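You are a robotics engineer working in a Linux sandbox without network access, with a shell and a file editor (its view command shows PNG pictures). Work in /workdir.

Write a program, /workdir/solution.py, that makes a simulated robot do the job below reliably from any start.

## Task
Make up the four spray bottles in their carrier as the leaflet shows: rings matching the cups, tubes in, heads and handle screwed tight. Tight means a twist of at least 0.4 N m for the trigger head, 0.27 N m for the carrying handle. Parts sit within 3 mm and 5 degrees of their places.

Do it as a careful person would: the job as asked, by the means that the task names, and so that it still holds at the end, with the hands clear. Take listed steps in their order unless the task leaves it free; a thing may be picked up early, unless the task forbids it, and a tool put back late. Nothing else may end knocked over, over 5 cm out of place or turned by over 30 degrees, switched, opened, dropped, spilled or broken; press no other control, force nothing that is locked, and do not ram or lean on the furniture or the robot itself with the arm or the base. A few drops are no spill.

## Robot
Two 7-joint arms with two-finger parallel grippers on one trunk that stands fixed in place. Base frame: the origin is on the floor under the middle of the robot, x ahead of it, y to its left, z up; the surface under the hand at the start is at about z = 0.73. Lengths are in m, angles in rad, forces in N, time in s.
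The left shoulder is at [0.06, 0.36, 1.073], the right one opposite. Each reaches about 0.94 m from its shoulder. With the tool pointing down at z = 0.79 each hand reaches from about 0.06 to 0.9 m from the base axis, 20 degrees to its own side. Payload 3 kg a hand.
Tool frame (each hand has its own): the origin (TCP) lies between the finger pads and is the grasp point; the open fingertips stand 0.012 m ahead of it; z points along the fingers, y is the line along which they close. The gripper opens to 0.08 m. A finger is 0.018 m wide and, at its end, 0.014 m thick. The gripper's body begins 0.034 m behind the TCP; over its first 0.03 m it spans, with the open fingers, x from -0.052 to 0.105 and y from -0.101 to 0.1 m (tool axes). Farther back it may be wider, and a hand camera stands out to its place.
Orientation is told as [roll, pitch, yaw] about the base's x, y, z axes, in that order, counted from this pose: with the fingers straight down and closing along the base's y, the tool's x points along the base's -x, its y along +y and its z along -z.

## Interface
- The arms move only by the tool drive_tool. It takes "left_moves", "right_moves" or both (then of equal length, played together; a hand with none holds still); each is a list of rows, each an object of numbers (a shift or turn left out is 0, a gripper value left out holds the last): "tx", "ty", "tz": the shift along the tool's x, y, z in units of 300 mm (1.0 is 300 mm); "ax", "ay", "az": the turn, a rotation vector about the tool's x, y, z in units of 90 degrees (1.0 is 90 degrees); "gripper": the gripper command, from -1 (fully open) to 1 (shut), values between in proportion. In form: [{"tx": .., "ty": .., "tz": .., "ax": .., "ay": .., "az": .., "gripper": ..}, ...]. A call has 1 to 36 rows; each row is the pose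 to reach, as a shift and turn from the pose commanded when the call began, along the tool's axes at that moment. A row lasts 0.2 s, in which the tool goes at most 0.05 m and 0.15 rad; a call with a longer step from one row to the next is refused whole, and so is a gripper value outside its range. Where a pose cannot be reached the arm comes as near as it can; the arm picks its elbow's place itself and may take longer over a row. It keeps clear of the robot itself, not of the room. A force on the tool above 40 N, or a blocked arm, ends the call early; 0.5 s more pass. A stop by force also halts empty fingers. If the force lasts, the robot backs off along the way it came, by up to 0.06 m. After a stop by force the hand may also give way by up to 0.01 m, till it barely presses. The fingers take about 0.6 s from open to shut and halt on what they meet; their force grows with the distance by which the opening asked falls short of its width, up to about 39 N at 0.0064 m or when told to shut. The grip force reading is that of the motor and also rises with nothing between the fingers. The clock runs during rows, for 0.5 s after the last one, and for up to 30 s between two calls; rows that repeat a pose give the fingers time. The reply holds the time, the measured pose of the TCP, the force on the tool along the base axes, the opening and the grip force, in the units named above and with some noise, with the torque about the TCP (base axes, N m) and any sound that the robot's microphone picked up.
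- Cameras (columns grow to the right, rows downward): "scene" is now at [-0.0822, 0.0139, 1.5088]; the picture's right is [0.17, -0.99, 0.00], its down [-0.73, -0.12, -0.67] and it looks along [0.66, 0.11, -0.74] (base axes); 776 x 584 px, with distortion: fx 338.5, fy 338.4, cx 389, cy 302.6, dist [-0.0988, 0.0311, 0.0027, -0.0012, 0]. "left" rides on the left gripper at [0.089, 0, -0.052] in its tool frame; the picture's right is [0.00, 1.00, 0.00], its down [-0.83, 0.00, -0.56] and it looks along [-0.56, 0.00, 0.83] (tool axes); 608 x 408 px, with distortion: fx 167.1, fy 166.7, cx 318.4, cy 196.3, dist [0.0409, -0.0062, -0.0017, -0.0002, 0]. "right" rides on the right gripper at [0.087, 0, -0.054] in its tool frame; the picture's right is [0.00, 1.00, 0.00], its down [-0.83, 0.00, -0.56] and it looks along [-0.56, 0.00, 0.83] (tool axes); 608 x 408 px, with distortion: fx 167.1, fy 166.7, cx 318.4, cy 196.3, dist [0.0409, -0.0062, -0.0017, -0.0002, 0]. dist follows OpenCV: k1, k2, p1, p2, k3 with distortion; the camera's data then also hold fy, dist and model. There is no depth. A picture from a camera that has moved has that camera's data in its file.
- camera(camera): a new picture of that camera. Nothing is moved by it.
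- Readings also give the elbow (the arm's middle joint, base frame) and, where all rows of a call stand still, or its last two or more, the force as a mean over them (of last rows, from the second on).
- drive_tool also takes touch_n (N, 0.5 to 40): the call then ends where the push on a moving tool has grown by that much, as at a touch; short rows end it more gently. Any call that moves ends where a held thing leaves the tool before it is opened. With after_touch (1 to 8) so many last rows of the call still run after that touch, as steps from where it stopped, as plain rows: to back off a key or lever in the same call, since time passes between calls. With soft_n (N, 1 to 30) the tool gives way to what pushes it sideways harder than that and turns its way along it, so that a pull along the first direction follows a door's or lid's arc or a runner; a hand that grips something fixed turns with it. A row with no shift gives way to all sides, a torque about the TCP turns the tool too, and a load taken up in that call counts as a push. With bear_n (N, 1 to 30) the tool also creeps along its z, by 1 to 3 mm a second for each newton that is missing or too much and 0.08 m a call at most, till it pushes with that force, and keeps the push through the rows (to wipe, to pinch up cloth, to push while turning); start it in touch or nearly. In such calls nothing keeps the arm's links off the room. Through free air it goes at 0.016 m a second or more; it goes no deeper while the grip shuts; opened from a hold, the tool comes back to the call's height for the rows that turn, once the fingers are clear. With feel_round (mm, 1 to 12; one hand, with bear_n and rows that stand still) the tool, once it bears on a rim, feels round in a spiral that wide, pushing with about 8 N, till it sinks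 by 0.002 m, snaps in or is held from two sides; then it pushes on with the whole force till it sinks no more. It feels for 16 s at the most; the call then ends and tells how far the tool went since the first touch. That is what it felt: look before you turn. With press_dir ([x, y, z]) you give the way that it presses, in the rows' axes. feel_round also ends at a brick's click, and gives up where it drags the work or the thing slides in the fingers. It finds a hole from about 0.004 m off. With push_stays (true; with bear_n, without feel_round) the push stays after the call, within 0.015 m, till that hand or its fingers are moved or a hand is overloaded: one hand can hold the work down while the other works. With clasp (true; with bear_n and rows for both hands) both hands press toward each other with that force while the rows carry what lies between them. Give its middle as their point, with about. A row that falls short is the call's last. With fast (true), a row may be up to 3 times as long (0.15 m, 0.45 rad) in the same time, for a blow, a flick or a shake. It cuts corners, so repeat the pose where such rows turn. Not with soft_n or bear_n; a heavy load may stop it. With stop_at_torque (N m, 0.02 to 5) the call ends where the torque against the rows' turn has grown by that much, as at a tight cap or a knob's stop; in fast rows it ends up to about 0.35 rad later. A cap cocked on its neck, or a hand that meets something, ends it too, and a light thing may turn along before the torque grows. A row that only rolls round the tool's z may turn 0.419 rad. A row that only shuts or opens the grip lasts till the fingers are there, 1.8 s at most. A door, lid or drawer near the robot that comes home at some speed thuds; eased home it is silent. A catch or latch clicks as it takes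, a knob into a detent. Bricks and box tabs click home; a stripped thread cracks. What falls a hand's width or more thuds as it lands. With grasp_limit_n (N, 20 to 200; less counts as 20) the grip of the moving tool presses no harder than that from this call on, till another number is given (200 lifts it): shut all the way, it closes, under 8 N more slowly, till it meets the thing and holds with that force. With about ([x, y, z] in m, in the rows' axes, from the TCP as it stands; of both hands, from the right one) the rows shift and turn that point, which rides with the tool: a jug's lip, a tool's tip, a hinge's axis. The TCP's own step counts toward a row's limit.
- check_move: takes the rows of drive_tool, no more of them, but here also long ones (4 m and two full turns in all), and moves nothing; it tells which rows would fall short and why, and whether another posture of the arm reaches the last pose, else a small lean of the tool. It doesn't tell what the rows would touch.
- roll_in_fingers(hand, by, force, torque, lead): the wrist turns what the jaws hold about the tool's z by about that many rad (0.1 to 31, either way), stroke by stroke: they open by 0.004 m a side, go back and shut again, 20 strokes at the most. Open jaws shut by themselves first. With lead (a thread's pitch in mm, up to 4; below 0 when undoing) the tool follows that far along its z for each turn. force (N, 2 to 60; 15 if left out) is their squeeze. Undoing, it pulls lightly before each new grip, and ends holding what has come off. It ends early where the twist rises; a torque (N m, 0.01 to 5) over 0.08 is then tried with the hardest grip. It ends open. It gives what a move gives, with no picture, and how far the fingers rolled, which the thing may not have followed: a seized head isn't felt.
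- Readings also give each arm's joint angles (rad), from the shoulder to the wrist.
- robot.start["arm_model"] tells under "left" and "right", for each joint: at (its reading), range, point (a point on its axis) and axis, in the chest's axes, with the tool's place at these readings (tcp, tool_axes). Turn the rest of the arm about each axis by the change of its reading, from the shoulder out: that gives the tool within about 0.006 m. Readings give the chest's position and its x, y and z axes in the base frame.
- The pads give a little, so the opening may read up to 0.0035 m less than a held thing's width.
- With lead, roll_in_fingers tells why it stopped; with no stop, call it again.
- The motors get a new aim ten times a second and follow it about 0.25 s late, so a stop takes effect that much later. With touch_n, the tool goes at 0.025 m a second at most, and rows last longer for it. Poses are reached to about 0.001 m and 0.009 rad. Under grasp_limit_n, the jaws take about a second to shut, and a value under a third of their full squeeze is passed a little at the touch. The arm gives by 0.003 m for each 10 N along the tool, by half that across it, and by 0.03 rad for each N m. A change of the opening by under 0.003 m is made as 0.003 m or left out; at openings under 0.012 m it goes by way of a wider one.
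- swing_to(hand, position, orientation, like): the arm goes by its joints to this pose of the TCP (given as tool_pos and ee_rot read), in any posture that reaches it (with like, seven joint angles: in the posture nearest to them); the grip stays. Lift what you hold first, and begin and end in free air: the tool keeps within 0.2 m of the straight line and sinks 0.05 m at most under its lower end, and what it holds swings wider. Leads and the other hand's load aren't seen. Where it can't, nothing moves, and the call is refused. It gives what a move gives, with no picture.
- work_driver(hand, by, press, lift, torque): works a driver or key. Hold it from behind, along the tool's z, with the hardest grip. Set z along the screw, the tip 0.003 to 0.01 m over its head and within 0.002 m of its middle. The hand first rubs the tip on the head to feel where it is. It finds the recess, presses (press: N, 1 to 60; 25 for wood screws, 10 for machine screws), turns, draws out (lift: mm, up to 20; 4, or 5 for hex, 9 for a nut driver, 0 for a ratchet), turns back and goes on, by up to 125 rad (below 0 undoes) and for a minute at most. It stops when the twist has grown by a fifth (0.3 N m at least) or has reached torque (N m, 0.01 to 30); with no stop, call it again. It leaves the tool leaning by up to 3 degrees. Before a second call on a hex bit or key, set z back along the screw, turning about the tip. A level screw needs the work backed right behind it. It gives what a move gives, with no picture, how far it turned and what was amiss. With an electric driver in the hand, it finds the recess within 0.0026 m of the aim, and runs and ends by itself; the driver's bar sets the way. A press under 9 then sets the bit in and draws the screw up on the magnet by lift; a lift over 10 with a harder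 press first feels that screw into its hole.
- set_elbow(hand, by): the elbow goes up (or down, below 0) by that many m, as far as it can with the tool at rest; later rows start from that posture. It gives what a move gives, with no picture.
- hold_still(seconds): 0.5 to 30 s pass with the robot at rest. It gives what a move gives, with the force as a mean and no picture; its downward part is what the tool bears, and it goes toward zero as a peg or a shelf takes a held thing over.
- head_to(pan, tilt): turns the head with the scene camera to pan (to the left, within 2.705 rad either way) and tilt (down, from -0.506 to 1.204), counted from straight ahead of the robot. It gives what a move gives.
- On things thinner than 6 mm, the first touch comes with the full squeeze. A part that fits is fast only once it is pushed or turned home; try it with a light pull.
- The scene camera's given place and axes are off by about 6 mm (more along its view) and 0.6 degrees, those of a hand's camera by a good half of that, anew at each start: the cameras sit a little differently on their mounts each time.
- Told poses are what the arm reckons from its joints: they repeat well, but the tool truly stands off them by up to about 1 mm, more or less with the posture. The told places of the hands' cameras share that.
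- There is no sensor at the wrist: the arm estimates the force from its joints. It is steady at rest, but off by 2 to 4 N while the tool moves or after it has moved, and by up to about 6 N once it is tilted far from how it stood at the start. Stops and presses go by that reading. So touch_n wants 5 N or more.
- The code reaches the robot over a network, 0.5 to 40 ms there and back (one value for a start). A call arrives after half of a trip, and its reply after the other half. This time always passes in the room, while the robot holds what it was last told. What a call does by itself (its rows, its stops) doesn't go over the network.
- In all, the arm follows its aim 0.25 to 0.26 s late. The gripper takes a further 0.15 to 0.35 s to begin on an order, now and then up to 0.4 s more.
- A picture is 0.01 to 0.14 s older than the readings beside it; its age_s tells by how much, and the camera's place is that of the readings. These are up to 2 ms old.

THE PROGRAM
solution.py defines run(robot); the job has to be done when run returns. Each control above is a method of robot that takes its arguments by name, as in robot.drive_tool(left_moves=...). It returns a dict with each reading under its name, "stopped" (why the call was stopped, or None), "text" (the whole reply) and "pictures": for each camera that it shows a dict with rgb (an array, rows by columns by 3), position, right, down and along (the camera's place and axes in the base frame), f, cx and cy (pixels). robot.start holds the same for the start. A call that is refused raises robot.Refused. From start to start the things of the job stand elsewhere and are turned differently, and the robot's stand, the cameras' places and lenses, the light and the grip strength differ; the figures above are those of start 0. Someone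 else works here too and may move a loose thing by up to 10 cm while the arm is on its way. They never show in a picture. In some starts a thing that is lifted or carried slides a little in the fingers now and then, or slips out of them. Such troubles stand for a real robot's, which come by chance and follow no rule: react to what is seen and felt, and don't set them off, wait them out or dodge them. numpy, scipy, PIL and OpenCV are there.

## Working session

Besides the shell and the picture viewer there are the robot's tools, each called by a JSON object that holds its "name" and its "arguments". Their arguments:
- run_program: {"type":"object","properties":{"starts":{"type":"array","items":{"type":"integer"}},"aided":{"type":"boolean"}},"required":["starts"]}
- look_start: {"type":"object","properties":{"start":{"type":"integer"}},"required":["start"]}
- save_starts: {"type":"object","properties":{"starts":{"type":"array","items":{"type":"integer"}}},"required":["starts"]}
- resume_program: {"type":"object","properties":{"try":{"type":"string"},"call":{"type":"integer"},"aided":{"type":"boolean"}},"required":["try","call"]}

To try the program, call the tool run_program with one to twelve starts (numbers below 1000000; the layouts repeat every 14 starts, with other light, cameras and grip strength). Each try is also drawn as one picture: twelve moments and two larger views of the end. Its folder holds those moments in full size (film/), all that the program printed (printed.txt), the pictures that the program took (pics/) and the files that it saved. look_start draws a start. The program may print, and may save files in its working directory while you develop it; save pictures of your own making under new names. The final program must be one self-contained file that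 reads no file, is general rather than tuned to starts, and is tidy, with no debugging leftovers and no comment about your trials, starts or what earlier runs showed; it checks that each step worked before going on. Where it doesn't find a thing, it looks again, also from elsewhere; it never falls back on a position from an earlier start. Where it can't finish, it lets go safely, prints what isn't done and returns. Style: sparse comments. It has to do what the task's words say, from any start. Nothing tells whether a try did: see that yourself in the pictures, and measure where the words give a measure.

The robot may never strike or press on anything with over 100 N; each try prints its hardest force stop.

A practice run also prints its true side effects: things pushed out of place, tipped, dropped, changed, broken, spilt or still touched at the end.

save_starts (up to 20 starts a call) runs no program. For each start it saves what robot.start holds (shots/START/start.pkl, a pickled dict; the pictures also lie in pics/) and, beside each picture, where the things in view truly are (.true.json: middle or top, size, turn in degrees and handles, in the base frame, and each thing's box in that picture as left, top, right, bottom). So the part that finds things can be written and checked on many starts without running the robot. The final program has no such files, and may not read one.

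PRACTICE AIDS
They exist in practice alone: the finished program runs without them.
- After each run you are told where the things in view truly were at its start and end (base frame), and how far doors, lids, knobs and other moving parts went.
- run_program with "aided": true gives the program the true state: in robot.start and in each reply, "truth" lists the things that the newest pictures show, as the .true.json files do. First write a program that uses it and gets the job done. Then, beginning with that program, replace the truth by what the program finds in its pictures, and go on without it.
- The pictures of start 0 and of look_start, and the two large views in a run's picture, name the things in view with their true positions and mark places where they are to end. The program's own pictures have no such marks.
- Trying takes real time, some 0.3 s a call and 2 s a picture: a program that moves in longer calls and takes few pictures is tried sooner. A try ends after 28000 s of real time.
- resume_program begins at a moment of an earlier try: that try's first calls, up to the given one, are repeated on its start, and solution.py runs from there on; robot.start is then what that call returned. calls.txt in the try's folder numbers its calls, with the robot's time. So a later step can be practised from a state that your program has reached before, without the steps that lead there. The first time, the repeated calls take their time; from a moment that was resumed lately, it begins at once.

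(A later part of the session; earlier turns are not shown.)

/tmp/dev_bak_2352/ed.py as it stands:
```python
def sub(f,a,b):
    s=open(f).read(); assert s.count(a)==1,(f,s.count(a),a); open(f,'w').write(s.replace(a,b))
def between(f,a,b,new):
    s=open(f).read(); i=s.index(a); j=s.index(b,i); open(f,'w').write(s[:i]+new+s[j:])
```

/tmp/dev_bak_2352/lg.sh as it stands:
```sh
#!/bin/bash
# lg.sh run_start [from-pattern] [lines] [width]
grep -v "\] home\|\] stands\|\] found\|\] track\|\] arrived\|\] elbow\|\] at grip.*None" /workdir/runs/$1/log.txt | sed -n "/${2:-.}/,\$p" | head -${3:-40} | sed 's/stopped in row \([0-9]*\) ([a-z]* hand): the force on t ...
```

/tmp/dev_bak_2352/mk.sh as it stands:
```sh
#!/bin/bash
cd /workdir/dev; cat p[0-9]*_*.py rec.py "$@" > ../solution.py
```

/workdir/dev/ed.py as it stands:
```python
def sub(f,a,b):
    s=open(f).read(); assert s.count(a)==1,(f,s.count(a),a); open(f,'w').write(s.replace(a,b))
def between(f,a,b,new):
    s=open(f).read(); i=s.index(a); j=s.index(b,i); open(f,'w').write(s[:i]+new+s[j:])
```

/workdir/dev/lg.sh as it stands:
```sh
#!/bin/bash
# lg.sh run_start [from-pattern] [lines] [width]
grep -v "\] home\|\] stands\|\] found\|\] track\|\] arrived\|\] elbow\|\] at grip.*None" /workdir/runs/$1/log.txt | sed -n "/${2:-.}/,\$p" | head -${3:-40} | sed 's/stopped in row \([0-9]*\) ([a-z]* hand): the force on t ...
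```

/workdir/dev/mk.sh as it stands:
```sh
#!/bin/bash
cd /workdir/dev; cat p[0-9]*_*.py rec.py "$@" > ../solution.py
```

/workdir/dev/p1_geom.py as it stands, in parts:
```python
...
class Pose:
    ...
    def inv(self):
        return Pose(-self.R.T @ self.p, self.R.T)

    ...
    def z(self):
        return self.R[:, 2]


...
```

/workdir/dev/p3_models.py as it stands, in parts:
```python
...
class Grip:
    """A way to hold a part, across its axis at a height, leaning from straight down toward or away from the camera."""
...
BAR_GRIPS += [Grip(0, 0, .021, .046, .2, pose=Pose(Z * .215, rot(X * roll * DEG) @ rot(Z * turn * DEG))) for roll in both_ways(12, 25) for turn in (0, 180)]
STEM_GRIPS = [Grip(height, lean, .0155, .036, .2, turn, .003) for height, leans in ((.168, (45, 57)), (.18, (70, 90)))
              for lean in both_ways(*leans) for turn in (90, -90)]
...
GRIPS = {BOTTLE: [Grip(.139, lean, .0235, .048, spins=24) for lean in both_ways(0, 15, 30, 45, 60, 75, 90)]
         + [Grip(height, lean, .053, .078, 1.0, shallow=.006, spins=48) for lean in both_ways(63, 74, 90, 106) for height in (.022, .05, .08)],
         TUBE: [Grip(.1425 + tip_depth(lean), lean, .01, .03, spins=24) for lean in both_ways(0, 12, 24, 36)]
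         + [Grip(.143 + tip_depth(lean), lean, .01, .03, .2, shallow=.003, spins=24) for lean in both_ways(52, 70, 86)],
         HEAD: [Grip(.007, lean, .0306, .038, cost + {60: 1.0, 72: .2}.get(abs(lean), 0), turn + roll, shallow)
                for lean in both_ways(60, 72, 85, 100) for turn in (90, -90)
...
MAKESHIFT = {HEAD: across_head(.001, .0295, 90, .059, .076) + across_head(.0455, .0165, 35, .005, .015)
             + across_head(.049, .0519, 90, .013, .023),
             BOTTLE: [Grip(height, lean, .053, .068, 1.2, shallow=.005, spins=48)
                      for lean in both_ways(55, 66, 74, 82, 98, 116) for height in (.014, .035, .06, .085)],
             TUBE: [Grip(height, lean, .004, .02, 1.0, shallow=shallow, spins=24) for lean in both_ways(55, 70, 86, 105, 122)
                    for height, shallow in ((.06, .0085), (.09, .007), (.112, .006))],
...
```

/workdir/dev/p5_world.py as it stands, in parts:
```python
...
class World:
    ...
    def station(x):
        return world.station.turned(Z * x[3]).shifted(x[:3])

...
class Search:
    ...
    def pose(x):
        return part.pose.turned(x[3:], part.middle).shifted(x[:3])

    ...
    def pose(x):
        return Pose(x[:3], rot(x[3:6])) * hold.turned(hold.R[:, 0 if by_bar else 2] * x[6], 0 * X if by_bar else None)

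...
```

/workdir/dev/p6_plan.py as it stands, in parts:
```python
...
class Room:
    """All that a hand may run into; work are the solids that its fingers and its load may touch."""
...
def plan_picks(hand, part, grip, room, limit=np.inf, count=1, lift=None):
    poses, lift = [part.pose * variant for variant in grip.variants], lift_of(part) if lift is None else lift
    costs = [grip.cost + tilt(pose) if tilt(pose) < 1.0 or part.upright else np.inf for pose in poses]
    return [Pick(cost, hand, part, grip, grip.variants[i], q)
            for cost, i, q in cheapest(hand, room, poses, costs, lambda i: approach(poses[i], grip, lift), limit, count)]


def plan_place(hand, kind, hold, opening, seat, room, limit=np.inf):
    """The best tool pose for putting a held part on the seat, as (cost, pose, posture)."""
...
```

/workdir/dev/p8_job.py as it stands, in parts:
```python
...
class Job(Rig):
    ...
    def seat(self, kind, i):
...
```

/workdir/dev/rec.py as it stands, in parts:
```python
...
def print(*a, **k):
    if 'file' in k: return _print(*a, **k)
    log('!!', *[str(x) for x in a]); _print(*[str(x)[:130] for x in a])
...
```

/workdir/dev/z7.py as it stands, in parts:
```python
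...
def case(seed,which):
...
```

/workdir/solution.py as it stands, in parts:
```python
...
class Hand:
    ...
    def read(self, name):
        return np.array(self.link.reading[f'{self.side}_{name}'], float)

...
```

```bash
cd /workdir/dev; (python3 sim.py 2 > s2.txt 2>&1 &) ; cat > z8.py <<'E'
from z7 import *
for seed in range(4):
    job,kind,i,part,n=case(seed,'g'); w=job.world; seat=job.seat(kind,i); there=Room(w,seat.work,but=[part]); here=Room(w,[part.thing])
    builtins.print('L',n,w.station.inv()(part.middle).round(2),part.pose.z.round(1))
    for care in (1,.4):
      w.care=care
      for h in job.hands:
        pl=[(g.lean,round(g.pose.p[2],3)) for g in STEM_GRIPS if plan_place(h,kind,g.pose.inv(),g.opening,seat,there)]
        pk=[(g.lean,round(g.pose.p[2],3)) for g in GRIPS[kind] if plan_picks(h,part,g,here)]
        builtins.print('  ',care,h.side,'place',pl,'pick',pk)
E
python3 z8.py; sleep 60; cat s2.txt
```

```text
L 12 [0.02 0.24 0.01] [-0.3  1.   0. ]
   1 left place [(-57, np.float64(0.17)), (-57, np.float64(0.17)), (-45, np.float64(0.17)), (-45, np.float64(0.17)), (45, np.float64(0.17)), (45, np.float64(0.17)), (57, np.float64(0.17)), (57, np.float64(0.17)), (-70, np.float64(0.181)), (-70, np.float64(0.181)), (70, np.float64(0.181)), (70, np.float64(0.181))] pick [(90, np.float64(0.18))]
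   1 right place [(-57, np.float64(0.17)), (-57, np.float64(0.17)), (-45, np.float64(0.17)), (-45, np.float64(0.17)), (45, np.float64(0.17)), (45, np.float64(0.17)), (57, np.float64(0.17)), (57, np.float64(0.17)), (-70, np.float64(0.181)), (-70, np.float64(0.181)), (70, np.float64(0.181)), (70, np.float64(0.181))] pick [(-90, np.float64(0.18))]
   0.4 left place [(-57, np.float64(0.17)), (-57, np.float64(0.17)), (-45, np.float64(0.17)), (-45, np.float64(0.17)), (45, np.float64(0.17)), (45, np.float64(0.17)), (57, np.float64(0.17)), (57, np.float64(0.17)), (-70, np.float64(0.181)), (-70, np.float64(0.181)), (70, np.float64(0.181)), (70, np.float64(0.181))] pick [(90, np.float64(0.18))]
   0.4 right place [(-57, np.float64(0.17)), (-57, np.float64(0.17)), (-45, np.float64(0.17)), (-45, np.float64(0.17)), (45, np.float64(0.17)), (45, np.float64(0.17)), (57, np.float64(0.17)), (57, np.float64(0.17)), (-70, np.float64(0.181)), (-70, np.float64(0.181)), (70, np.float64(0.181)), (70, np.float64(0.181))] pick [(-90, np.float64(0.18))]
L 6 [0.01 0.15 0.01] [-1.  0.  0.]
   1 left place [(-57, np.float64(0.17)), (-57, np.float64(0.17)), (-45, np.float64(0.17)), (-45, np.float64(0.17)), (45, np.float64(0.17)), (45, np.float64(0.17)), (57, np.float64(0.17)), (57, np.float64(0.17)), (-70, np.float64(0.181)), (-70, np.float64(0.181)), (70, np.float64(0.181)), (70, np.float64(0.181))] pick []
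   1 right place [(-57, np.float64(0.17)), (-57, np.float64(0.17)), (-45, np.float64(0.17)), (-45, np.float64(0.17)), (45, np.float64(0.17)), (45, np.float64(0.17)), (57, np.float64(0.17)), (57, np.float64(0.17)), (-70, np.float64(0.181)), (-70, np.float64(0.181)), (70, np.float64(0.181)), (70, np.float64(0.181))] pick []
   0.4 left place [(-57, np.float64(0.17)), (-57, np.float64(0.17)), (-45, np.float64(0.17)), (-45, np.float64(0.17)), (45, np.float64(0.17)), (45, np.float64(0.17)), (57, np.float64(0.17)), (57, np.float64(0.17)), (-70, np.float64(0.181)), (-70, np.float64(0.181)), (70, np.float64(0.181)), (70, np.float64(0.181))] pick []
   0.4 right place [(-57, np.float64(0.17)), (-57, np.float64(0.17)), (-45, np.float64(0.17)), (-45, np.float64(0.17)), (45, np.float64(0.17)), (45, np.float64(0.17)), (57, np.float64(0.17)), (57, np.float64(0.17)), (-70, np.float64(0.181)), (-70, np.float64(0.181)), (70, np.float64(0.181)), (70, np.float64(0.181))] pick []
L 11 [0.   0.33 0.01] [-0.9  0.4  0. ]
   1 left place [(-57, np.float64(0.17)), (-57, np.float64(0.17)), (-45, np.float64(0.17)), (-45, np.float64(0.17)), (45, np.float64(0.17)), (45, np.float64(0.17)), (57, np.float64(0.17)), (57, np.float64(0.17)), (-70, np.float64(0.181)), (-70, np.float64(0.181)), (70, np.float64(0.181)), (70, np.float64(0.181))] pick [(-90, np.float64(0.18)), (90, np.float64(0.18))]
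   1 right place [(-57, np.float64(0.17)), (-57, np.float64(0.17)), (-45, np.float64(0.17)), (-45, np.float64(0.17)), (45, np.float64(0.17)), (45, np.float64(0.17)), (57, np.float64(0.17)), (57, np.float64(0.17)), (-70, np.float64(0.181)), (-70, np.float64(0.181)), (70, np.float64(0.181)), (70, np.float64(0.181))] pick []
   0.4 left place [(-57, np.float64(0.17)), (-57, np.float64(0.17)), (-45, np.float64(0.17)), (-45, np.float64(0.17)), (45, np.float64(0.17)), (45, np.float64(0.17)), (57, np.float64(0.17)), (57, np.float64(0.17)), (-70, np.float64(0.181)), (-70, np.float64(0.181)), (70, np.float64(0.181)), (70, np.float64(0.181))] pick [(-90, np.float64(0.18)), (90, np.float64(0.18))]
   0.4 right place [(-57, np.float64(0.17)), (-57, np.float64(0.17)), (-45, np.float64(0.17)), (-45, np.float64(0.17)), (45, np.float64(0.17)), (45, np.float64(0.17)), (57, np.float64(0.17)), (57, np.float64(0.17)), (-70, np.float64(0.181)), (-70, np.float64(0.181)), (70, np.float64(0.181)), (70, np.float64(0.181))] pick []
L 11 [0.01 0.29 0.01] [-0.5  0.9  0. ]
   1 left place [(-57, np.float64(0.17)), (-57, np.float64(0.17)), (-45, np.float64(0.17)), (-45, np.float64(0.17)), (45, np.float64(0.17)), (45, np.float64(0.17)), (57, np.float64(0.17)), (57, np.float64(0.17)), (-70, np.float64(0.181)), (-70, np.float64(0.181)), (70, np.float64(0.181)), (70, np.float64(0.181))] pick [(90, np.float64(0.18))]
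   1 right place [(-57, np.float64(0.17)), (-57, np.float64(0.17)), (-45, np.float64(0.17)), (-45, np.float64(0.17)), (45, np.float64(0.17)), (45, np.float64(0.17)), (57, np.float64(0.17)), (57, np.float64(0.17)), (-70, np.float64(0.181)), (-70, np.float64(0.181)), (70, np.float64(0.181)), (70, np.float64(0.181))] pick []
   0.4 left place [(-57, np.float64(0.17)), (-57, np.float64(0.17)), (-45, np.float64(0.17)), (-45, np.float64(0.17)), (45, np.float64(0.17)), (45, np.float64(0.17)), (57, np.float64(0.17)), (57, np.float64(0.17)), (-70, np.float64(0.181)), (-70, np.float64(0.181)), (70, np.float64(0.181)), (70, np.float64(0.181))] pick [(90, np.float64(0.18))]
   0.4 right place [(-57, np.float64(0.17)), (-57, np.float64(0.17)), (-45, np.float64(0.17)), (-45, np.float64(0.17)), (45, np.float64(0.17)), (45, np.float64(0.17)), (57, np.float64(0.17)), (57, np.float64(0.17)), (-70, np.float64(0.181)), (-70, np.float64(0.181)), (70, np.float64(0.181)), (70, np.float64(0.181))] pick []
L2 t1573 cpu70 worst(np.float64(0.0076), 'right', 'fit trigger head 3') {'fit': 587, 'run_down': 287, 'tighten': 281, 'aim_nozzle': 128, 'screw_handle': 219}
```

```bash
cd /workdir/dev; cat > e3.py <<'E'
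from ed import *
sub('p3_models.py',"[Grip(height, lean, .0155, .036, .2, turn, .003) for height, leans in ((.168, (45, 57)), (.18, (70, 90)))","[Grip(height, lean, .0155, .036, .2, turn, .0065) for height, leans in ((.168, (45, 57)), (.18, (72, 90)))")
E
python3 e3.py; cat > z8.py <<'E'
from z7 import *
for seed in range(10):
    job,kind,i,part,n=case(seed,'t'); w=job.world; seat=job.seat(kind,i); there=Room(w,seat.work,but=[part]); here=Room(w,[part.thing])
    builtins.print('L',n,'cup',i,w.station.inv()(part.middle).round(2),part.pose.z.round(1))
    for care in (1,):
      w.care=care
      for h in job.hands:
        pl=[g.lean for g in GRIPS[kind] if abs(g.lean)>40 and plan_place(h,kind,g.pose.inv(),g.opening,seat,there)]
        pk=[g.lean for g in GRIPS[kind] if plan_picks(h,part,g,here)]
        mk=[(g.lean,round(float(g.pose.p[2]),2)) for g in MAKESHIFT[kind] if plan_picks(h,part,g,here)]
        builtins.print('  ',h.side,'place',pl,'pick',pk,len(mk),mk[:3])
E
(python3 z7.py g "range(12)" > s2.txt &); python3 z8.py; sleep 20; cat s2.txt
```

```text
L 12 cup 2 [ 0.   -0.13  0.01] [1.  0.1 0.1]
   left place [-86, -70, -52, 52, 70, 86] pick [] 0 []
   right place [-70, -52, 52, 70, 86] pick [] 0 []
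L 6 cup 2 [ 0.05 -0.28  0.01] [0.  1.  0.1]
   left place [-86, -70, -52, 52, 70, 86] pick [] 0 []
   right place [-70, -52, 52, 70, 86] pick [] 0 []
L 11 cup 1 [ 0.04 -0.14  0.01] [-1.  -0.1  0.1]
   left place [-52, 52, 70] pick [] 0 []
   right place [-86, -70, -52, 52, 70, 86] pick [] 0 []
L 11 cup 0 [ 0.15 -0.31 -0.  ] [-0.2 -1.   0.1]
   left place [-70, -52, 52, 70] pick [] 0 []
   right place [-70, -52, 52, 70] pick [] 0 []
L 10 cup 3 [ 0.04 -0.19  0.01] [-0.5 -0.9  0.1]
   left place [-52, 52, 70, 86] pick [] 0 []
   right place [-86, -70, -52, 52, 70, 86] pick [] 0 []
L 9 cup 3 [ 0.05 -0.36  0.01] [ 0.3 -0.9  0.1]
   left place [-52, 52, 70, 86] pick [] 0 []
   right place [-86, -70, -52, 52, 70, 86] pick [-86, -70, 70] 0 []
L 5 cup 2 [-0.11  0.11  0.01] [1.  0.1 0.1]
   left place [-86, -70, -52, 52, 70, 86] pick [] 2 [(-86, 0.06), (86, 0.06)]
   right place [-70, -52, 52, 70, 86] pick [] 2 [(-86, 0.06), (86, 0.06)]
L 13 cup 2 [ 0.03 -0.16  0.01] [0.8 0.6 0.1]
   left place [-86, -70, -52, 52, 70, 86] pick [] 0 []
   right place [-70, -52, 52, 70, 86] pick [] 0 []
L 10 cup 1 [ 0.04 -0.14  0.01] [-0.9  0.3  0.1]
   left place [-52, 52, 70] pick [] 0 []
   right place [-86, -70, -52, 52, 70, 86] pick [] 0 []
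L 5 cup 3 [ 0.03 -0.15  0.01] [0.9 0.5 0.1]
   left place [-52, 52, 70, 86] pick [] 0 []
   right place [-86, -70, -52, 52, 70, 86] pick [] 0 []
   g 1 L 6 cup 0 [0.01 0.15] [-1.  0.] no hand can take one
   g 4 L 10 cup 0 [-0.02  0.19] [-1.  -0.2] no hand can take one
```

```bash
cd /workdir/runs; for d in *; do if [ -f $d/log.txt ]; then n=$(grep -c "\] pick " $d/log.txt); s=$(grep -n "SLIP\|\] pick \|\] shift" $d/log.txt | awk '{ if ($0 ~ /SLIP/) printf("%d:%s ", k, $5); else k++ }'); echo "$d picks=$n $s"; fi; done | grep -v "picks=0"; cat ../dev/s2.txt
```

```text
021_start10 picks=22 3:bottle 
021_start11 picks=13 
021_start4 picks=12 
021_start8 picks=8 
021_start9 picks=14 1:bottle 7:green 
022_start8 picks=7 4:handle 
023_start3 picks=2 
023_start8 picks=1 
024_start0 picks=18 
024_start2 picks=4 1:bottle 
024_start3 picks=17 3:bottle 
024_start5 picks=6 4:bottle 
024_start8 picks=20 7:red 
024_start9 picks=21 2:bottle 
   g 1 L 6 cup 0 [0.01 0.15] [-1.  0.] no hand can take one
   g 4 L 10 cup 0 [-0.02  0.19] [-1.  -0.2] no hand can take one
   g 10 L 11 cup 0 [0.   0.17] [-1.  0.] no hand can take one
g 9 of 12 50s
```

```bash
cd /workdir/dev; cat x0.py; ./mk.sh x0.py; python3 -c "import ast;ast.parse(open('/workdir/solution.py').read())"
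```

```text
(no output)
```

{"name": "run_program", "arguments": {"starts": [30,31,33,35,37,41], "aided": true}}

```text
start 30: the program ran to its end; ended at 2049 s after 1115 calls; force stops 0; side effects: none; picture: runs/025_start30/film.png
truly, at the start (base frame, m): clear bottle middle [0.483, 0.228, 0.816], turned -105.0 degrees; red neck ring middle [0.414, 0.514, 0.736], turned 67.0 degrees; dip tube middle [0.681, -0.143, 0.818], turned -90.0 degrees; clear bottle middle [0.583, 0.333, 0.816], turned -54.0 degrees; blue neck ring middle [0.49, 0.492, 0.745], turned -96.0 degrees; dip tube middle [0.68, -0.197, 0.818], turned -90.0 degrees; clear bottle middle [0.641, 0.21, 0.816], turned -104.0 degrees; yellow neck ring middle [0.363, 0.273, 0.745], turned -99.0 degrees; dip tube middle [0.679, -0.251, 0.818], turned -90.0 degrees; clear bottle middle [0.828, 0.427, 0.757], turned -84.0 degrees; green neck ring middle [0.359, 0.404, 0.744], turned 5.0 degrees; dip tube middle [0.68, -0.308, 0.818], turned -90.0 degrees; trigger head middle [0.455, 0.035, 0.754], turned -3.0 degrees; trigger head middle [0.489, -0.262, 0.754], turned 112.0 degrees; trigger head middle [0.547, -0.098, 0.754], turned -36.0 degrees; trigger head middle [0.539, -0.398, 0.746], turned -66.0 degrees
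truly, at the end (base frame, m): clear bottle middle [0.642, 0.108, 0.822], turned -159.0 degrees; red neck ring middle [0.536, 0.107, 0.874], turned -135.0 degrees; dip tube middle [0.536, 0.107, 0.836], turned -176.0 degrees; clear bottle middle [0.535, 0.002, 0.822], turned -112.0 degrees; blue neck ring middle [0.642, 0.109, 0.874], turned 131.0 degrees; dip tube middle [0.536, 0.002, 0.836], turned -106.0 degrees; clear bottle middle [0.643, 0.002, 0.822], turned 143.0 degrees; yellow neck ring middle [0.537, 0.002, 0.874], turned 127.0 degrees; dip tube middle [0.642, 0.108, 0.836], turned -103.0 degrees; clear bottle middle [0.536, 0.107, 0.822], turned 158.0 degrees; green neck ring middle [0.644, 0.003, 0.874], turned 130.0 degrees; dip tube middle [0.642, 0.002, 0.836], turned -171.0 degrees; trigger head middle [0.535, -0.014, 0.915], turned 89.0 degrees; trigger head middle [0.643, -0.013, 0.915], turned 89.0 degrees; trigger head middle [0.642, 0.124, 0.915], turned -90.0 degrees; trigger head middle [0.537, 0.122, 0.915], turned -91.0 degrees
fit: blue ring at the blue cup: the blue ring is not where it should be
fit: trigger head at the yellow cup: the fingers met something on their way to the trigger head
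fit: trigger head at the yellow cup: the fingers met something on their way to the trigger head
fit: trigger head at the yellow cup: the fingers met something on their way to the trigger head
fit: trigger head at the yellow cup: the fingers met something on their way to the trigger head
done

start 31: the program ran to its end; ended at 1909 s after 776 calls; force stops 0; side effects: none; picture: runs/025_start31/film.png
truly, at the start (base frame, m): clear bottle middle [0.523, 0.058, 0.816], turned -59.0 degrees; red neck ring middle [0.737, 0.156, 0.747], turned -134.0 degrees; dip tube middle [0.831, -0.243, 0.818], turned -90.0 degrees; clear bottle middle [0.763, 0.281, 0.816], turned 81.0 degrees; blue neck ring middle [0.512, 0.237, 0.744], turned 27.0 degrees; dip tube middle [0.83, -0.297, 0.818], turned -90.0 degrees; clear bottle middle [0.824, 0.1, 0.816], turned -123.0 degrees; yellow neck ring middle [0.666, 0.357, 0.747], turned -58.0 degrees; dip tube middle [0.83, -0.352, 0.818], turned -90.0 degrees; clear bottle middle [0.906, 0.245, 0.805], turned 5.0 degrees; green neck ring middle [0.663, 0.282, 0.747], turned 43.0 degrees; dip tube middle [0.83, -0.408, 0.818], turned -90.0 degrees; trigger head middle [0.552, -0.095, 0.754], turned -93.0 degrees; trigger head middle [0.662, -0.45, 0.754], turned -117.0 degrees; trigger head middle [0.538, -0.425, 0.754], turned 0.0 degrees; trigger head middle [0.753, -0.333, 0.754], turned 34.0 degrees
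truly, at the end (base frame, m): clear bottle middle [0.793, -0.096, 0.822], turned -76.0 degrees; red neck ring middle [0.687, 0.01, 0.874], turned 148.0 degrees; dip tube middle [0.793, 0.012, 0.836], turned -13.0 degrees; clear bottle middle [0.686, -0.095, 0.822], turned -24.0 degrees; blue neck ring middle [0.792, 0.012, 0.874], turned -65.0 degrees; dip tube middle [0.688, 0.011, 0.836], turned -89.0 degrees; clear bottle middle [0.793, 0.012, 0.822], turned -28.0 degrees; yellow neck ring middle [0.686, -0.094, 0.874], turned -105.0 degrees; dip tube middle [0.687, -0.094, 0.836], turned -60.0 degrees; clear bottle middle [0.687, 0.01, 0.822], turned -116.0 degrees; green neck ring middle [0.794, -0.096, 0.874], turned -62.0 degrees; dip tube middle [0.794, -0.094, 0.836], turned -45.0 degrees; trigger head middle [0.791, -0.004, 0.915], turned 85.0 degrees; trigger head middle [0.662, -0.45, 0.754], turned -116.0 degrees; trigger head middle [0.538, -0.424, 0.754], turned 0.0 degrees; trigger head middle [0.753, -0.332, 0.754], turned 34.0 degrees
run down: trigger head at the blue cup: the head does not screw down
run down: trigger head at the blue cup: the head does not screw down
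run down: trigger head at the blue cup: the head does not screw down
run down: trigger head at the blue cup: the head does not screw down
run down: trigger head at the blue cup: the head does not screw down
run down: trigger head at the blue cup: the head does not screw down
run down: trigger head at the blue cup: the head does not screw down
run down: trigger head at the blue cup: the head does not screw down
not done: run down: trigger head at the blue cup; tighten: trigger head at the blue cup; aim nozzle: trigger head at the blue cup;

start 33: the program ran to its end; ended at 1582 s after 877 calls; force stops 0; side effects: none; picture: runs/025_start33/film.png
truly, at the start (base frame, m): clear bottle middle [0.537, 0.378, 0.816], turned 75.0 degrees; red neck ring middle [0.638, 0.396, 0.747], turned -21.0 degrees; dip tube middle [0.781, -0.193, 0.818], turned -90.0 degrees; clear bottle middle [0.67, 0.259, 0.816], turned 94.0 degrees; blue neck ring middle [0.651, 0.175, 0.747], turned 77.0 degrees; dip tube middle [0.78, -0.247, 0.818], turned -90.0 degrees; clear bottle middle [0.73, 0.174, 0.816], turned -82.0 degrees; yellow neck ring middle [0.532, 0.464, 0.736], turned 97.0 degrees; dip tube middle [0.78, -0.302, 0.818], turned -90.0 degrees; clear bottle middle [0.843, 0.303, 0.805], turned 120.0 degrees; green neck ring middle [0.531, 0.188, 0.747], turned -176.0 degrees; dip tube middle [0.78, -0.358, 0.818], turned -90.0 degrees; trigger head middle [0.603, -0.283, 0.754], turned 31.0 degrees; trigger head middle [0.529, -0.015, 0.754], turned -87.0 degrees; trigger head middle [0.634, -0.383, 0.754], turned -79.0 degrees; trigger head middle [0.464, -0.266, 0.749], turned 123.0 degrees
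truly, at the end (base frame, m): clear bottle middle [0.742, 0.057, 0.822], turned -5.0 degrees; red neck ring middle [0.636, 0.06, 0.874], turned 153.0 degrees; dip tube middle [0.741, 0.057, 0.836], turned -143.0 degrees; clear bottle middle [0.636, 0.059, 0.822], turned -36.0 degrees; blue neck ring middle [0.74, 0.057, 0.874], turned -35.0 degrees; dip tube middle [0.636, 0.061, 0.836], turned -172.0 degrees; clear bottle middle [0.636, -0.046, 0.822], turned -59.0 degrees; yellow neck ring middle [0.635, -0.045, 0.874], turned 121.0 degrees; clear bottle middle [0.742, -0.047, 0.822], turned 24.0 degrees; green neck ring middle [0.742, -0.046, 0.874], turned -126.0 degrees; dip tube middle [0.635, -0.045, 0.836], turned -37.0 degrees; trigger head middle [0.743, -0.063, 0.915], turned 91.0 degrees; trigger head middle [0.742, 0.072, 0.915], turned -91.0 degrees; trigger head middle [0.636, -0.061, 0.915], turned 89.0 degrees; trigger head middle [0.636, 0.075, 0.915], turned -90.0 degrees; carrying handle middle [0.69, 0.006, 0.884], turned -61.0 degrees
fit: blue ring at the blue cup: the blue ring is not where it should be
done

start 35: the program ran to its end; ended at 2386 s after 1501 calls; force stops 0; side effects: none; picture: runs/025_start35/film.png
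truly, at the start (base frame, m): clear bottle middle [0.364, 0.361, 0.816], turned 170.0 degrees; red neck ring middle [0.33, 0.17, 0.747], turned 108.0 degrees; dip tube middle [0.631, -0.143, 0.818], turned -90.0 degrees; clear bottle middle [0.489, 0.23, 0.816], turned -41.0 degrees; blue neck ring middle [0.484, 0.421, 0.747], turned -44.0 degrees; dip tube middle [0.631, -0.197, 0.818], turned -90.0 degrees; clear bottle middle [0.61, 0.24, 0.816], turned -90.0 degrees; yellow neck ring middle [0.414, 0.5, 0.743], turned -97.0 degrees; dip tube middle [0.631, -0.253, 0.818], turned -90.0 degrees; clear bottle middle [0.774, 0.374, 0.757], turned 87.0 degrees; green neck ring middle [0.406, 0.075, 0.747], turned -91.0 degrees; dip tube middle [0.63, -0.307, 0.818], turned -90.0 degrees; trigger head middle [0.333, -0.002, 0.753], turned -83.0 degrees; trigger head middle [0.348, -0.111, 0.754], turned 49.0 degrees; trigger head middle [0.479, -0.142, 0.754], turned -20.0 degrees; trigger head middle [0.501, -0.4, 0.748], turned -176.0 degrees
truly, at the end (base frame, m): clear bottle middle [0.49, 0.001, 0.822], turned -107.0 degrees; red neck ring middle [0.491, 0.107, 0.874], turned -124.0 degrees; dip tube middle [0.595, 0.003, 0.836], turned -171.0 degrees; clear bottle middle [0.595, 0.106, 0.822], turned -91.0 degrees; blue neck ring middle [0.596, 0.106, 0.874], turned -172.0 degrees; dip tube middle [0.595, 0.107, 0.836], turned -117.0 degrees; clear bottle middle [0.594, 0.003, 0.822], turned 142.0 degrees; yellow neck ring middle [0.489, 0.001, 0.874], turned -138.0 degrees; dip tube middle [0.49, 0.106, 0.836], turned 37.0 degrees; clear bottle middle [0.49, 0.106, 0.822], turned 161.0 degrees; green neck ring middle [0.594, 0.003, 0.874], turned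 85.0 degrees; dip tube middle [0.489, 0.001, 0.836], turned 67.0 degrees; trigger head middle [0.486, 0.016, 0.915], turned -74.0 degrees; trigger head middle [0.595, 0.121, 0.915], turned -89.0 degrees; trigger head middle [0.49, 0.091, 0.915], turned 88.0 degrees; trigger head middle [0.594, -0.013, 0.915], turned 90.0 degrees
fit: green ring at the green cup: the green ring slipped out of the fingers
the nozzle stays as it is: the trigger head lies otherwise than it seemed
tighten: trigger head at the yellow cup: the head can not be turned that far
tighten: trigger head at the yellow cup: the head can not be turned that far
tighten: trigger head at the yellow cup: the head can not be turned that far
tighten: trigger head at the yellow cup: the head can not be turned that far
tighten: trigger head at the yellow cup: the head can not be turned that far
tighten: trigger head at the yellow cup: the head can not be turned that far
tighten: trigger head at the yellow cup: the head can not be turned that far
tighten: trigger head at the yellow cup: the head can not be turned that far
not done: tighten: trigger head at the yellow cup; aim nozzle: trigger head at the yellow cup; fit: handle; screw handle: handle

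start 37: the program ran to its end; ended at 1675 s after 937 calls; force stops 0; side effects: none; picture: runs/025_start37/film.png
truly, at the start (base frame, m): clear bottle middle [0.539, 0.312, 0.816], turned -77.0 degrees; red neck ring middle [0.552, 0.053, 0.747], turned 102.0 degrees; dip tube middle [0.681, -0.293, 0.818], turned -90.0 degrees; clear bottle middle [0.413, 0.136, 0.816], turned 113.0 degrees; blue neck ring middle [0.431, -0.01, 0.747], turned -112.0 degrees; dip tube middle [0.68, -0.347, 0.818], turned -90.0 degrees; clear bottle middle [0.681, 0.364, 0.805], turned -116.0 degrees; yellow neck ring middle [0.361, 0.295, 0.744], turned 25.0 degrees; dip tube middle [0.679, -0.401, 0.818], turned -90.0 degrees; clear bottle middle [0.684, 0.198, 0.816], turned 134.0 degrees; green neck ring middle [0.392, -0.087, 0.747], turned -21.0 degrees; dip tube middle [0.681, -0.458, 0.818], turned -90.0 degrees; trigger head middle [0.581, -0.248, 0.754], turned 11.0 degrees; trigger head middle [0.551, -0.345, 0.757], turned -167.0 degrees; trigger head middle [0.406, -0.495, 0.754], turned 116.0 degrees; trigger head middle [0.435, -0.299, 0.757], turned 127.0 degrees
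truly, at the end (base frame, m): clear bottle middle [0.538, -0.145, 0.822], turned -128.0 degrees; red neck ring middle [0.539, -0.041, 0.874], turned 11.0 degrees; dip tube middle [0.643, -0.042, 0.836], turned -161.0 degrees; clear bottle middle [0.644, -0.149, 0.822], turned -41.0 degrees; blue neck ring middle [0.644, -0.042, 0.874], turned 116.0 degrees; dip tube middle [0.539, -0.041, 0.836], turned -139.0 degrees; clear bottle middle [0.538, -0.04, 0.822], turned -26.0 degrees; yellow neck ring middle [0.539, -0.144, 0.874], turned -115.0 degrees; dip tube middle [0.538, -0.145, 0.836], turned -98.0 degrees; clear bottle middle [0.644, -0.041, 0.822], turned 84.0 degrees; green neck ring middle [0.643, -0.149, 0.874], turned -127.0 degrees; dip tube middle [0.68, -0.457, 0.818], turned -90.0 degrees; trigger head middle [0.643, -0.165, 0.915], turned 89.0 degrees; trigger head middle [0.538, -0.161, 0.915], turned 89.0 degrees; trigger head middle [0.538, -0.025, 0.915], turned -91.0 degrees; trigger head middle [0.644, -0.026, 0.915], turned -90.0 degrees
fit: bottle at the blue cup: the bottle slipped out of the fingers
fit: bottle at the red cup: the bottle slipped out of the fingers
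fit: yellow ring at the yellow cup: the yellow ring slipped out of the fingers
done

start 41: the program ran to its end; ended at 1817 s after 1000 calls; force stops 0; side effects: none; picture: runs/025_start41/film.png
truly, at the start (base frame, m): clear bottle middle [0.696, 0.383, 0.816], turned -65.0 degrees; red neck ring middle [0.544, 0.294, 0.747], turned -36.0 degrees; dip tube middle [0.831, -0.193, 0.818], turned -90.0 degrees; clear bottle middle [0.623, 0.544, 0.757], turned -5.0 degrees; blue neck ring middle [0.51, -0.138, 0.744], turned -17.0 degrees; dip tube middle [0.83, -0.247, 0.818], turned -90.0 degrees; clear bottle middle [0.822, 0.166, 0.816], turned 78.0 degrees; yellow neck ring middle [0.706, 0.154, 0.747], turned -67.0 degrees; dip tube middle [0.829, -0.302, 0.818], turned -90.0 degrees; clear bottle middle [0.834, 0.33, 0.816], turned 108.0 degrees; green neck ring middle [0.557, -0.04, 0.747], turned 53.0 degrees; dip tube middle [0.83, -0.358, 0.818], turned -90.0 degrees; trigger head middle [0.539, 0.027, 0.754], turned 15.0 degrees; trigger head middle [0.71, -0.14, 0.754], turned 77.0 degrees; trigger head middle [0.527, -0.279, 0.758], turned -126.0 degrees; trigger head middle [0.536, -0.376, 0.754], turned -150.0 degrees
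truly, at the end (base frame, m): clear bottle middle [0.793, 0.059, 0.822], turned -124.0 degrees; red neck ring middle [0.69, 0.058, 0.874], turned 118.0 degrees; clear bottle middle [0.689, 0.059, 0.822], turned 78.0 degrees; blue neck ring middle [0.794, 0.059, 0.874], turned 101.0 degrees; clear bottle middle [0.794, -0.049, 0.822], turned 11.0 degrees; yellow neck ring middle [0.685, -0.046, 0.874], turned -95.0 degrees; dip tube middle [0.686, -0.047, 0.836], turned -110.0 degrees; clear bottle middle [0.685, -0.047, 0.822], turned -34.0 degrees; green neck ring middle [0.793, -0.049, 0.874], turned -124.0 degrees; dip tube middle [0.69, 0.058, 0.836], turned 169.0 degrees; trigger head middle [0.793, 0.074, 0.915], turned -90.0 degrees; trigger head middle [0.685, -0.063, 0.915], turned 90.0 degrees; trigger head middle [0.69, 0.074, 0.915], turned -91.0 degrees; trigger head middle [0.793, -0.065, 0.915], turned 89.0 degrees; carrying handle middle [0.74, 0.005, 0.884], turned -61.0 degrees
fit: bottle at the yellow cup: a green ring has been moved
fit: dip tube at the yellow cup: the dip tube slipped out of the fingers
done
```

```bash
cd /workdir/dev; grep -n "!!\|SLIP\|stands dip\|=== step.*dip" ../runs/025_start37/log.txt | cut -c1-170 | head -50
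```

```text
20:[49 p14 t64] stands dip tube home [-0.0013 -0.0009  0.0015] 0.8383
21:[49 p14 t64] stands dip tube home [-0.0021  0.0006  0.0013] 0.8039
22:[49 p14 t64] stands dip tube home [-0.0018  0.0013  0.0003] 0.6773
23:[49 p14 t64] stands dip tube home [ 0.0003 -0.0002  0.0004] 0.7711
60:[76 p18 t111] SLIP bottle [0.5396 0.3126 0.9099] 0.0129 stopped in row 4 (left hand): the held thing left the tool; the commanded pose is now the measured one
61:[76 p18 t111] !! fit: bottle at the blue cup: the bottle slipped out of the fingers
84:[101 p25 t132] stands dip tube home [-0.0012 -0.0008  0.0011] 0.8386
85:[101 p25 t132] stands dip tube home [-0.0021  0.0003  0.0008] 0.7924
86:[101 p25 t132] stands dip tube home [-0.0019  0.0015  0.0003] 0.756
87:[101 p25 t132] stands dip tube home [-0.0001  0.0002  0.0004] 0.7429
136:[149 p32 t206] SLIP bottle [0.6795 0.3609 0.9865] 0.0 stopped in row 6 (left hand): the held thing left the tool; the commanded pose is now the measured one
137:[149 p32 t206] !! fit: bottle at the red cup: the bottle slipped out of the fingers
162:[174 p39 t227] stands dip tube home [-0.0008 -0.0008  0.0012] 0.8146
163:[174 p39 t227] stands dip tube home [-0.002   0.0003  0.001 ] 0.8113
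164:[174 p39 t227] stands dip tube home [-0.0016  0.0013  0.0002] 0.7368
165:[174 p39 t227] stands dip tube home [-0.     -0.      0.0003] 0.759
244:[261 p52 t370] SLIP yellow ring [0.4459 0.0587 0.8701] 0.0133 stopped in row 13 (left hand): the held thing left the tool; the commanded pose is now the measured one
245:[261 p52 t370] !! fit: yellow ring at the yellow cup: the yellow ring slipped out of the fingers
266:[286 p59 t392] stands dip tube fitted [ 0.0002 -0.0012  0.0003] 0.372
267:[286 p59 t392] stands dip tube fitted [-0.0009 -0.0009  0.    ] 0.4841
268:[286 p59 t392] stands dip tube fitted [ 0.001   0.0005 -0.0002] 0.2558
271:[286 p59 t392] stands dip tube home [-0.001  -0.0008  0.0011] 0.8441
272:[286 p59 t392] stands dip tube home [-0.0019  0.0002  0.001 ] 0.8033
273:[286 p59 t392] stands dip tube home [-0.0017  0.0011  0.0003] 0.7319
293:[304 p62 t424] === step 11 fit dip tube 0 cpu 53 wall 765
307:[323 p65 t452] === step 12 fit dip tube 2 cpu 54 wall 811
321:[340 p68 t480] === step 13 fit dip tube 3 cpu 55 wall 865
705:[937 p114 t1676] !! done
```

View /workdir/runs/025_start37/film.png

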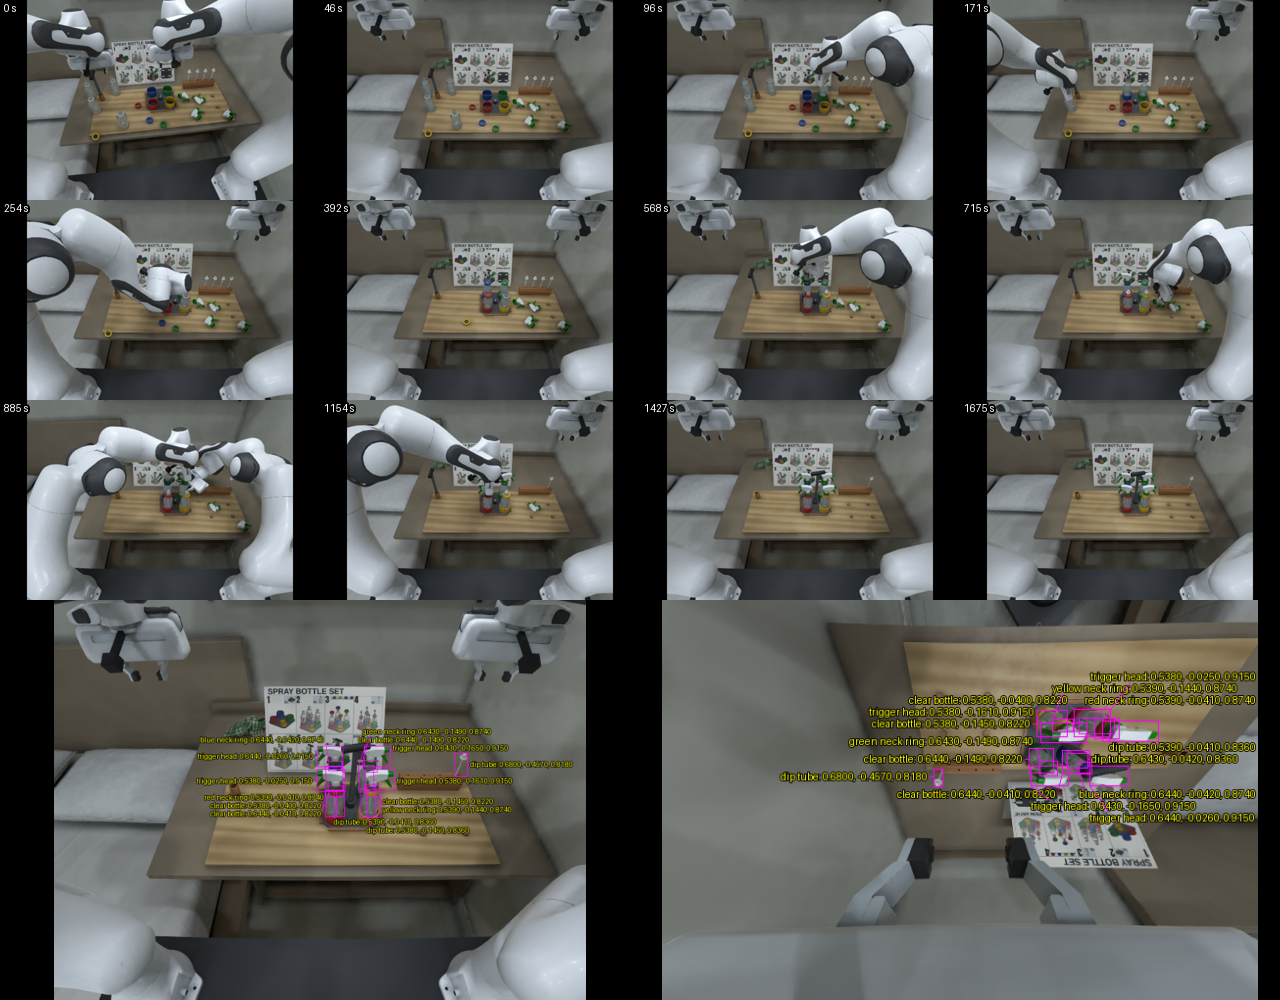

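```bash
cd /workdir/dev; ./lg.sh 025_start31 "=== step.*fit trigger head 0" 42 170
```

```text
p50 t426] === step 12 fit trigger head 0 cpu 26 wall 732
p50 t426] pick trigger head left [ .5519 -.0949 .7561] -60 .0306 2.7446 1.0
p50 t426] route 0 22 []
p50 t432] route 0 39 []
p51 t438] confirm trigger head [ .5531 -.096 .7544] [ .0012 -.0011 -.0017] [ .0977 -.2158 -.8179] .8848
p51 t438] room .0044
p51 t443] gap .0308 .0306
p51 t445] route 0 30 [24]
p52 t454] hold trigger head [-.0005 .0007 -.0009] [-2.5931 -.9756 -1.712 ] .9167
p52 t454] marks [ .0003 -.0014 .0001] .619
p52 t459] insert .01 [.0007 .0002 .01 ] [-.3 1.5 . ] touch 10
p52 t462] route 0 5 []
p53 t463] hold trigger head [-. .0005 -.0003] [-.0199 .0504 -.1452] .949
p53 t463] marks [ .0007 -.0017 .0001] .616
p53 t470] insert .0099 [.0005 .0008 .0099] [.3 1. .7] touch 10
p53 t476] insert .0118 [.0004 .0007 .0118] [ .5 1.5 -.2] touch 10
p53 t482] insert .0117 [ .0008 -. .0117] [-.2 1.8 -.2] touch 10
p53 t487] insert .0072 [ .0003 -.0004 .0072] [-.3 1.5 -1.2] touch 11
p53 t492] insert .0009 [-.0002 -.0003 .0009] [.3 1.5 .7] touch 15
p54 t495] confirm trigger head [.78 .0098 .9211] [-.0002 .0001 .0006] [-.1627 -.1496 -.6267] .718
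p54 t495] === step 13 run_down trigger head 0 cpu 30 wall 862
p54 t495] turn grip left -34 -100.0 50.0
p54 t495] route 0 28 [23]
p55 t504] confirm trigger head [.7802 .01 .9212] [.0001 .0003 . ] [-.062 -.1 -1.1441] .7207
p55 t504] room .0014
p55 t508] gap .0174 .0177
p55 t516] stroke 150.0 .0012 [-.9 -.6 8. ] [-.28 .27 .02] .0174
p55 t526] stroke 300.0 .0022 [-3.1 1. 7.8] [-.02 .17 -.07] .0174
p55 t537] stroke 450.0 .003 [.3 1.2 7.3] [-.13 .23 -.01] .0174
p55 t547] stroke 600.0 .004 [-3.9 -.3 7.1] [-.06 .19 -.04] .0174
p55 t558] stroke 750.0 .0048 [-.8 -.5 6.1] [-.17 .3 -.16] .0174
p55 t568] stroke 900.0 .0047 [-2.1 .1 9.2] [-.12 .09 .09] .0174
p55 t579] stroke 1050.0 .0046 [-2.9 -.6 8.6] [-.19 .25 .06] .0174
p55 t589] stroke 1200.0 .0041 [-1.9 -1.1 8.5] [. . .06] .0174
p55 t600] stroke 1350.0 .0038 [-2.9 -1.9 9.5] [-.12 .11 .06] .0174
p55 t610] stroke 1500.0 .0036 [-2.1 -.3 10.8] [-.04 .36 .16] .0174
p55 t621] stroke 1650.0 .0034 [-2.2 -1.2 9.8] [ .2 .11 -.01] .0174
p55 t631] stroke 1800.0 .0031 [-1.5 -.2 9.4] [-.15 .19 .06] .0174
p55 t635] !! run down: trigger head at the blue cup: the head does not screw down
p55 t635] route 0 17 [16]
p56 t642] route 0 13 []
p57 t644] route 0 14 []
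```

```bash
cd /workdir/dev; grep -h "stroke" ../runs/025_start3[037]/log.txt | awk '{printf("%s:%s ", $5, $6); if (NR%4==0) print ""}' | head -14; grep -h "insert" ../runs/025_start33/log.txt | cut -c1-120 | tail -6
```

```text
310.0:0.0025 620.0:0.0049 930.0:0.0058 310.0:0.0029 
620.0:0.0054 930.0:0.0064 310.0:0.0021 620.0:0.0047 
930.0:0.0059 310.0:0.0028 620.0:0.0052 930.0:0.0062 
310.0:0.0025 620.0:0.005 930.0:0.006 320.0:0.0026 
640.0:0.0051 960.0:0.0062 310.0:0.002 620.0:0.0046 
930.0:0.0056 310.0:0.0026 620.0:0.0051 930.0:0.0061 
320.0:0.0029 640.0:0.0054 960.0:0.0061 310.0:0.0025 
620.0:0.0055 930.0:0.0061 310.0:0.0022 620.0:0.0049 
930.0:0.0059 320.0:0.0029 640.0:0.0054 960.0:0.0061 
[300 p57 t432] insert -0.001 [ 0.0008 -0.0002 -0.001 ] [ 0.  -0.7  1.1] stopped in row 5 (right hand): the force on the 
[322 p60 t469] insert 0.001 [0.0001 0.0002 0.001 ] [1.1 0.8 3.8] stopped in row 16 (left hand): the force on the tool ch
[433 p67 t681] insert 0.0006 [-0.0002  0.0004  0.0006] [ 1.6 -2.2  1. ] stopped in row 16 (right hand): the force on the
[523 p74 t880] insert 0.0011 [0.0001 0.0006 0.0011] [1.3 0.8 3.5] stopped in row 15 (right hand): the force on the tool 
[637 p81 t1101] insert 0.0004 [ 0.0002 -0.      0.0004] [ 1.4 -1.5  3.5] stopped in row 15 (right hand): the force on th
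[749 p89 t1310] insert 0.001 [ 0.0004 -0.0002  0.001 ] [ 1.2 -1.   1.2] stopped in row 13 (left hand): the force on the 
```

```bash
cd /workdir/dev; grep -n "=== step.*fit trigger head 3" -A9 ../runs/025_start30/log.txt | grep -v "route\|arrived\|stands\|found\|--" | cut -c1-190 | sed 's/  */ /g' | head -40
```

```text
479:[639 p85 t1160] === step 25 fit trigger head 3 cpu 76 wall 2672
480-[639 p85 t1160] shift trigger head [0.487 0.3134 0.7594]
485-[644 p86 t1176] confirm trigger head [0.4553 0.0364 0.7548] [-0.0002 0.0016 -0.0001] [ 0.2224 -0.694 -0.5127] 0.7619
486-[644 p86 t1176] room -0.0002 [0.756 0.476 0.031 2.084 0.044 0.82 0.822] [0.7923 0.5847 0.0002 2.1076 0.0732 0.6828 0.8043]
487-[646 p86 t1179] at grip trigger head [0.0027 0.0018 0.0129] stopped in row 6 (right hand): the force on the tool changed by as much as was asked; the commanded pose now lies on the row's
488-[646 p86 t1179] !! fit: trigger head at the yellow cup: the fingers met something on their way to the trigger head
517:[673 p93 t1204] === step 26 fit trigger head 3 cpu 107 wall 2754
518-[673 p93 t1204] shift trigger head [0.4289 0.4074 0.7594]
521-[677 p94 t1238] confirm trigger head [0.4551 0.0356 0.7549] [-0.0007 0.0011 -0.0001] [ 0.3005 -0.3929 -0.3935] 0.773
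522-[677 p94 t1238] room 0.0001 [0.682 0.372 0.014 2.302 0.414 0.576 0.271] [ 0.7468 0.5149 -0.0001 2.2805 0.542 0.4578 0.1754]
523-[679 p94 t1241] at grip trigger head [0.0023 0.0011 0.012 ] stopped in row 6 (left hand): the force on the tool changed by as much as was asked; the commanded pose now lies on the row's 
524-[679 p94 t1241] !! fit: trigger head at the yellow cup: the fingers met something on their way to the trigger head
551:[704 p101 t1263] === step 27 fit trigger head 3 cpu 137 wall 2846
552-[704 p101 t1263] shift trigger head [0.4093 0.391 0.7594]
555-[707 p102 t1294] confirm trigger head [0.4547 0.0342 0.7549] [-0.0013 -0.0001 0.0003] [ 0.2704 -1.0172 -0.0738] 0.8585
556-[707 p102 t1294] room 0.0029 [ 0.579 0.328 0.159 2.443 -0.494 0.318 1.147] [ 0.7217 0.5011 0.0006 2.3781 -0.4824 0.1954 1.1528]
557-[709 p102 t1298] at grip trigger head [-0.0008 0.0003 0.005 ] stopped in row 8 (left hand): the force on the tool changed by as much as was asked; the commanded pose now lies on the ro
558-[709 p102 t1298] !! fit: trigger head at the yellow cup: the fingers met something on their way to the trigger head
585:[734 p109 t1320] === step 28 fit trigger head 3 cpu 167 wall 2937
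586-[734 p109 t1320] shift trigger head [0.4289 0.4074 0.7594]
589-[738 p110 t1353] confirm trigger head [0.4563 0.0358 0.7549] [-0.0004 0.0017 0.0001] [ 0.866 -0.6946 0.0004] 0.8697
590-[738 p110 t1353] room -0.0001 [ 0.634 0.407 0.209 2.258 -0.532 0.583 1.344] [ 0.8106 0.5421 0.0001 2.2356 -0.4887 0.4379 1.3226]
591-[740 p110 t1356] at grip trigger head [-0.0001 0.0016 0.0099] stopped in row 6 (right hand): the force on the tool changed by as much as was asked; the commanded pose now lies on the r
592-[740 p110 t1356] !! fit: trigger head at the yellow cup: the fingers met something on their way to the trigger head
621:[767 p117 t1381] === step 29 fit trigger head 3 cpu 197 wall 3036
622-[767 p117 t1381] shift trigger head [0.4093 0.391 0.7594]
625-[770 p118 t1416] confirm trigger head [0.4566 0.0352 0.7545] [-0.0006 0.0018 -0.0001] [ 0.4817 -0.3823 -0.1358] 0.8138
626-[770 p118 t1416] room 0.0006 [ 0.747 0.49 0.209 2.126 -0.784 0.738 -0.534] [ 0.898 0.6052 -0.0011 2.1009 -0.7539 0.5959 -0.5502]
627-[772 p118 t1420] at grip trigger head [-0.0002 0.0001 -0.0002] None
628-[773 p118 t1421] gap 0.007 0.005
```

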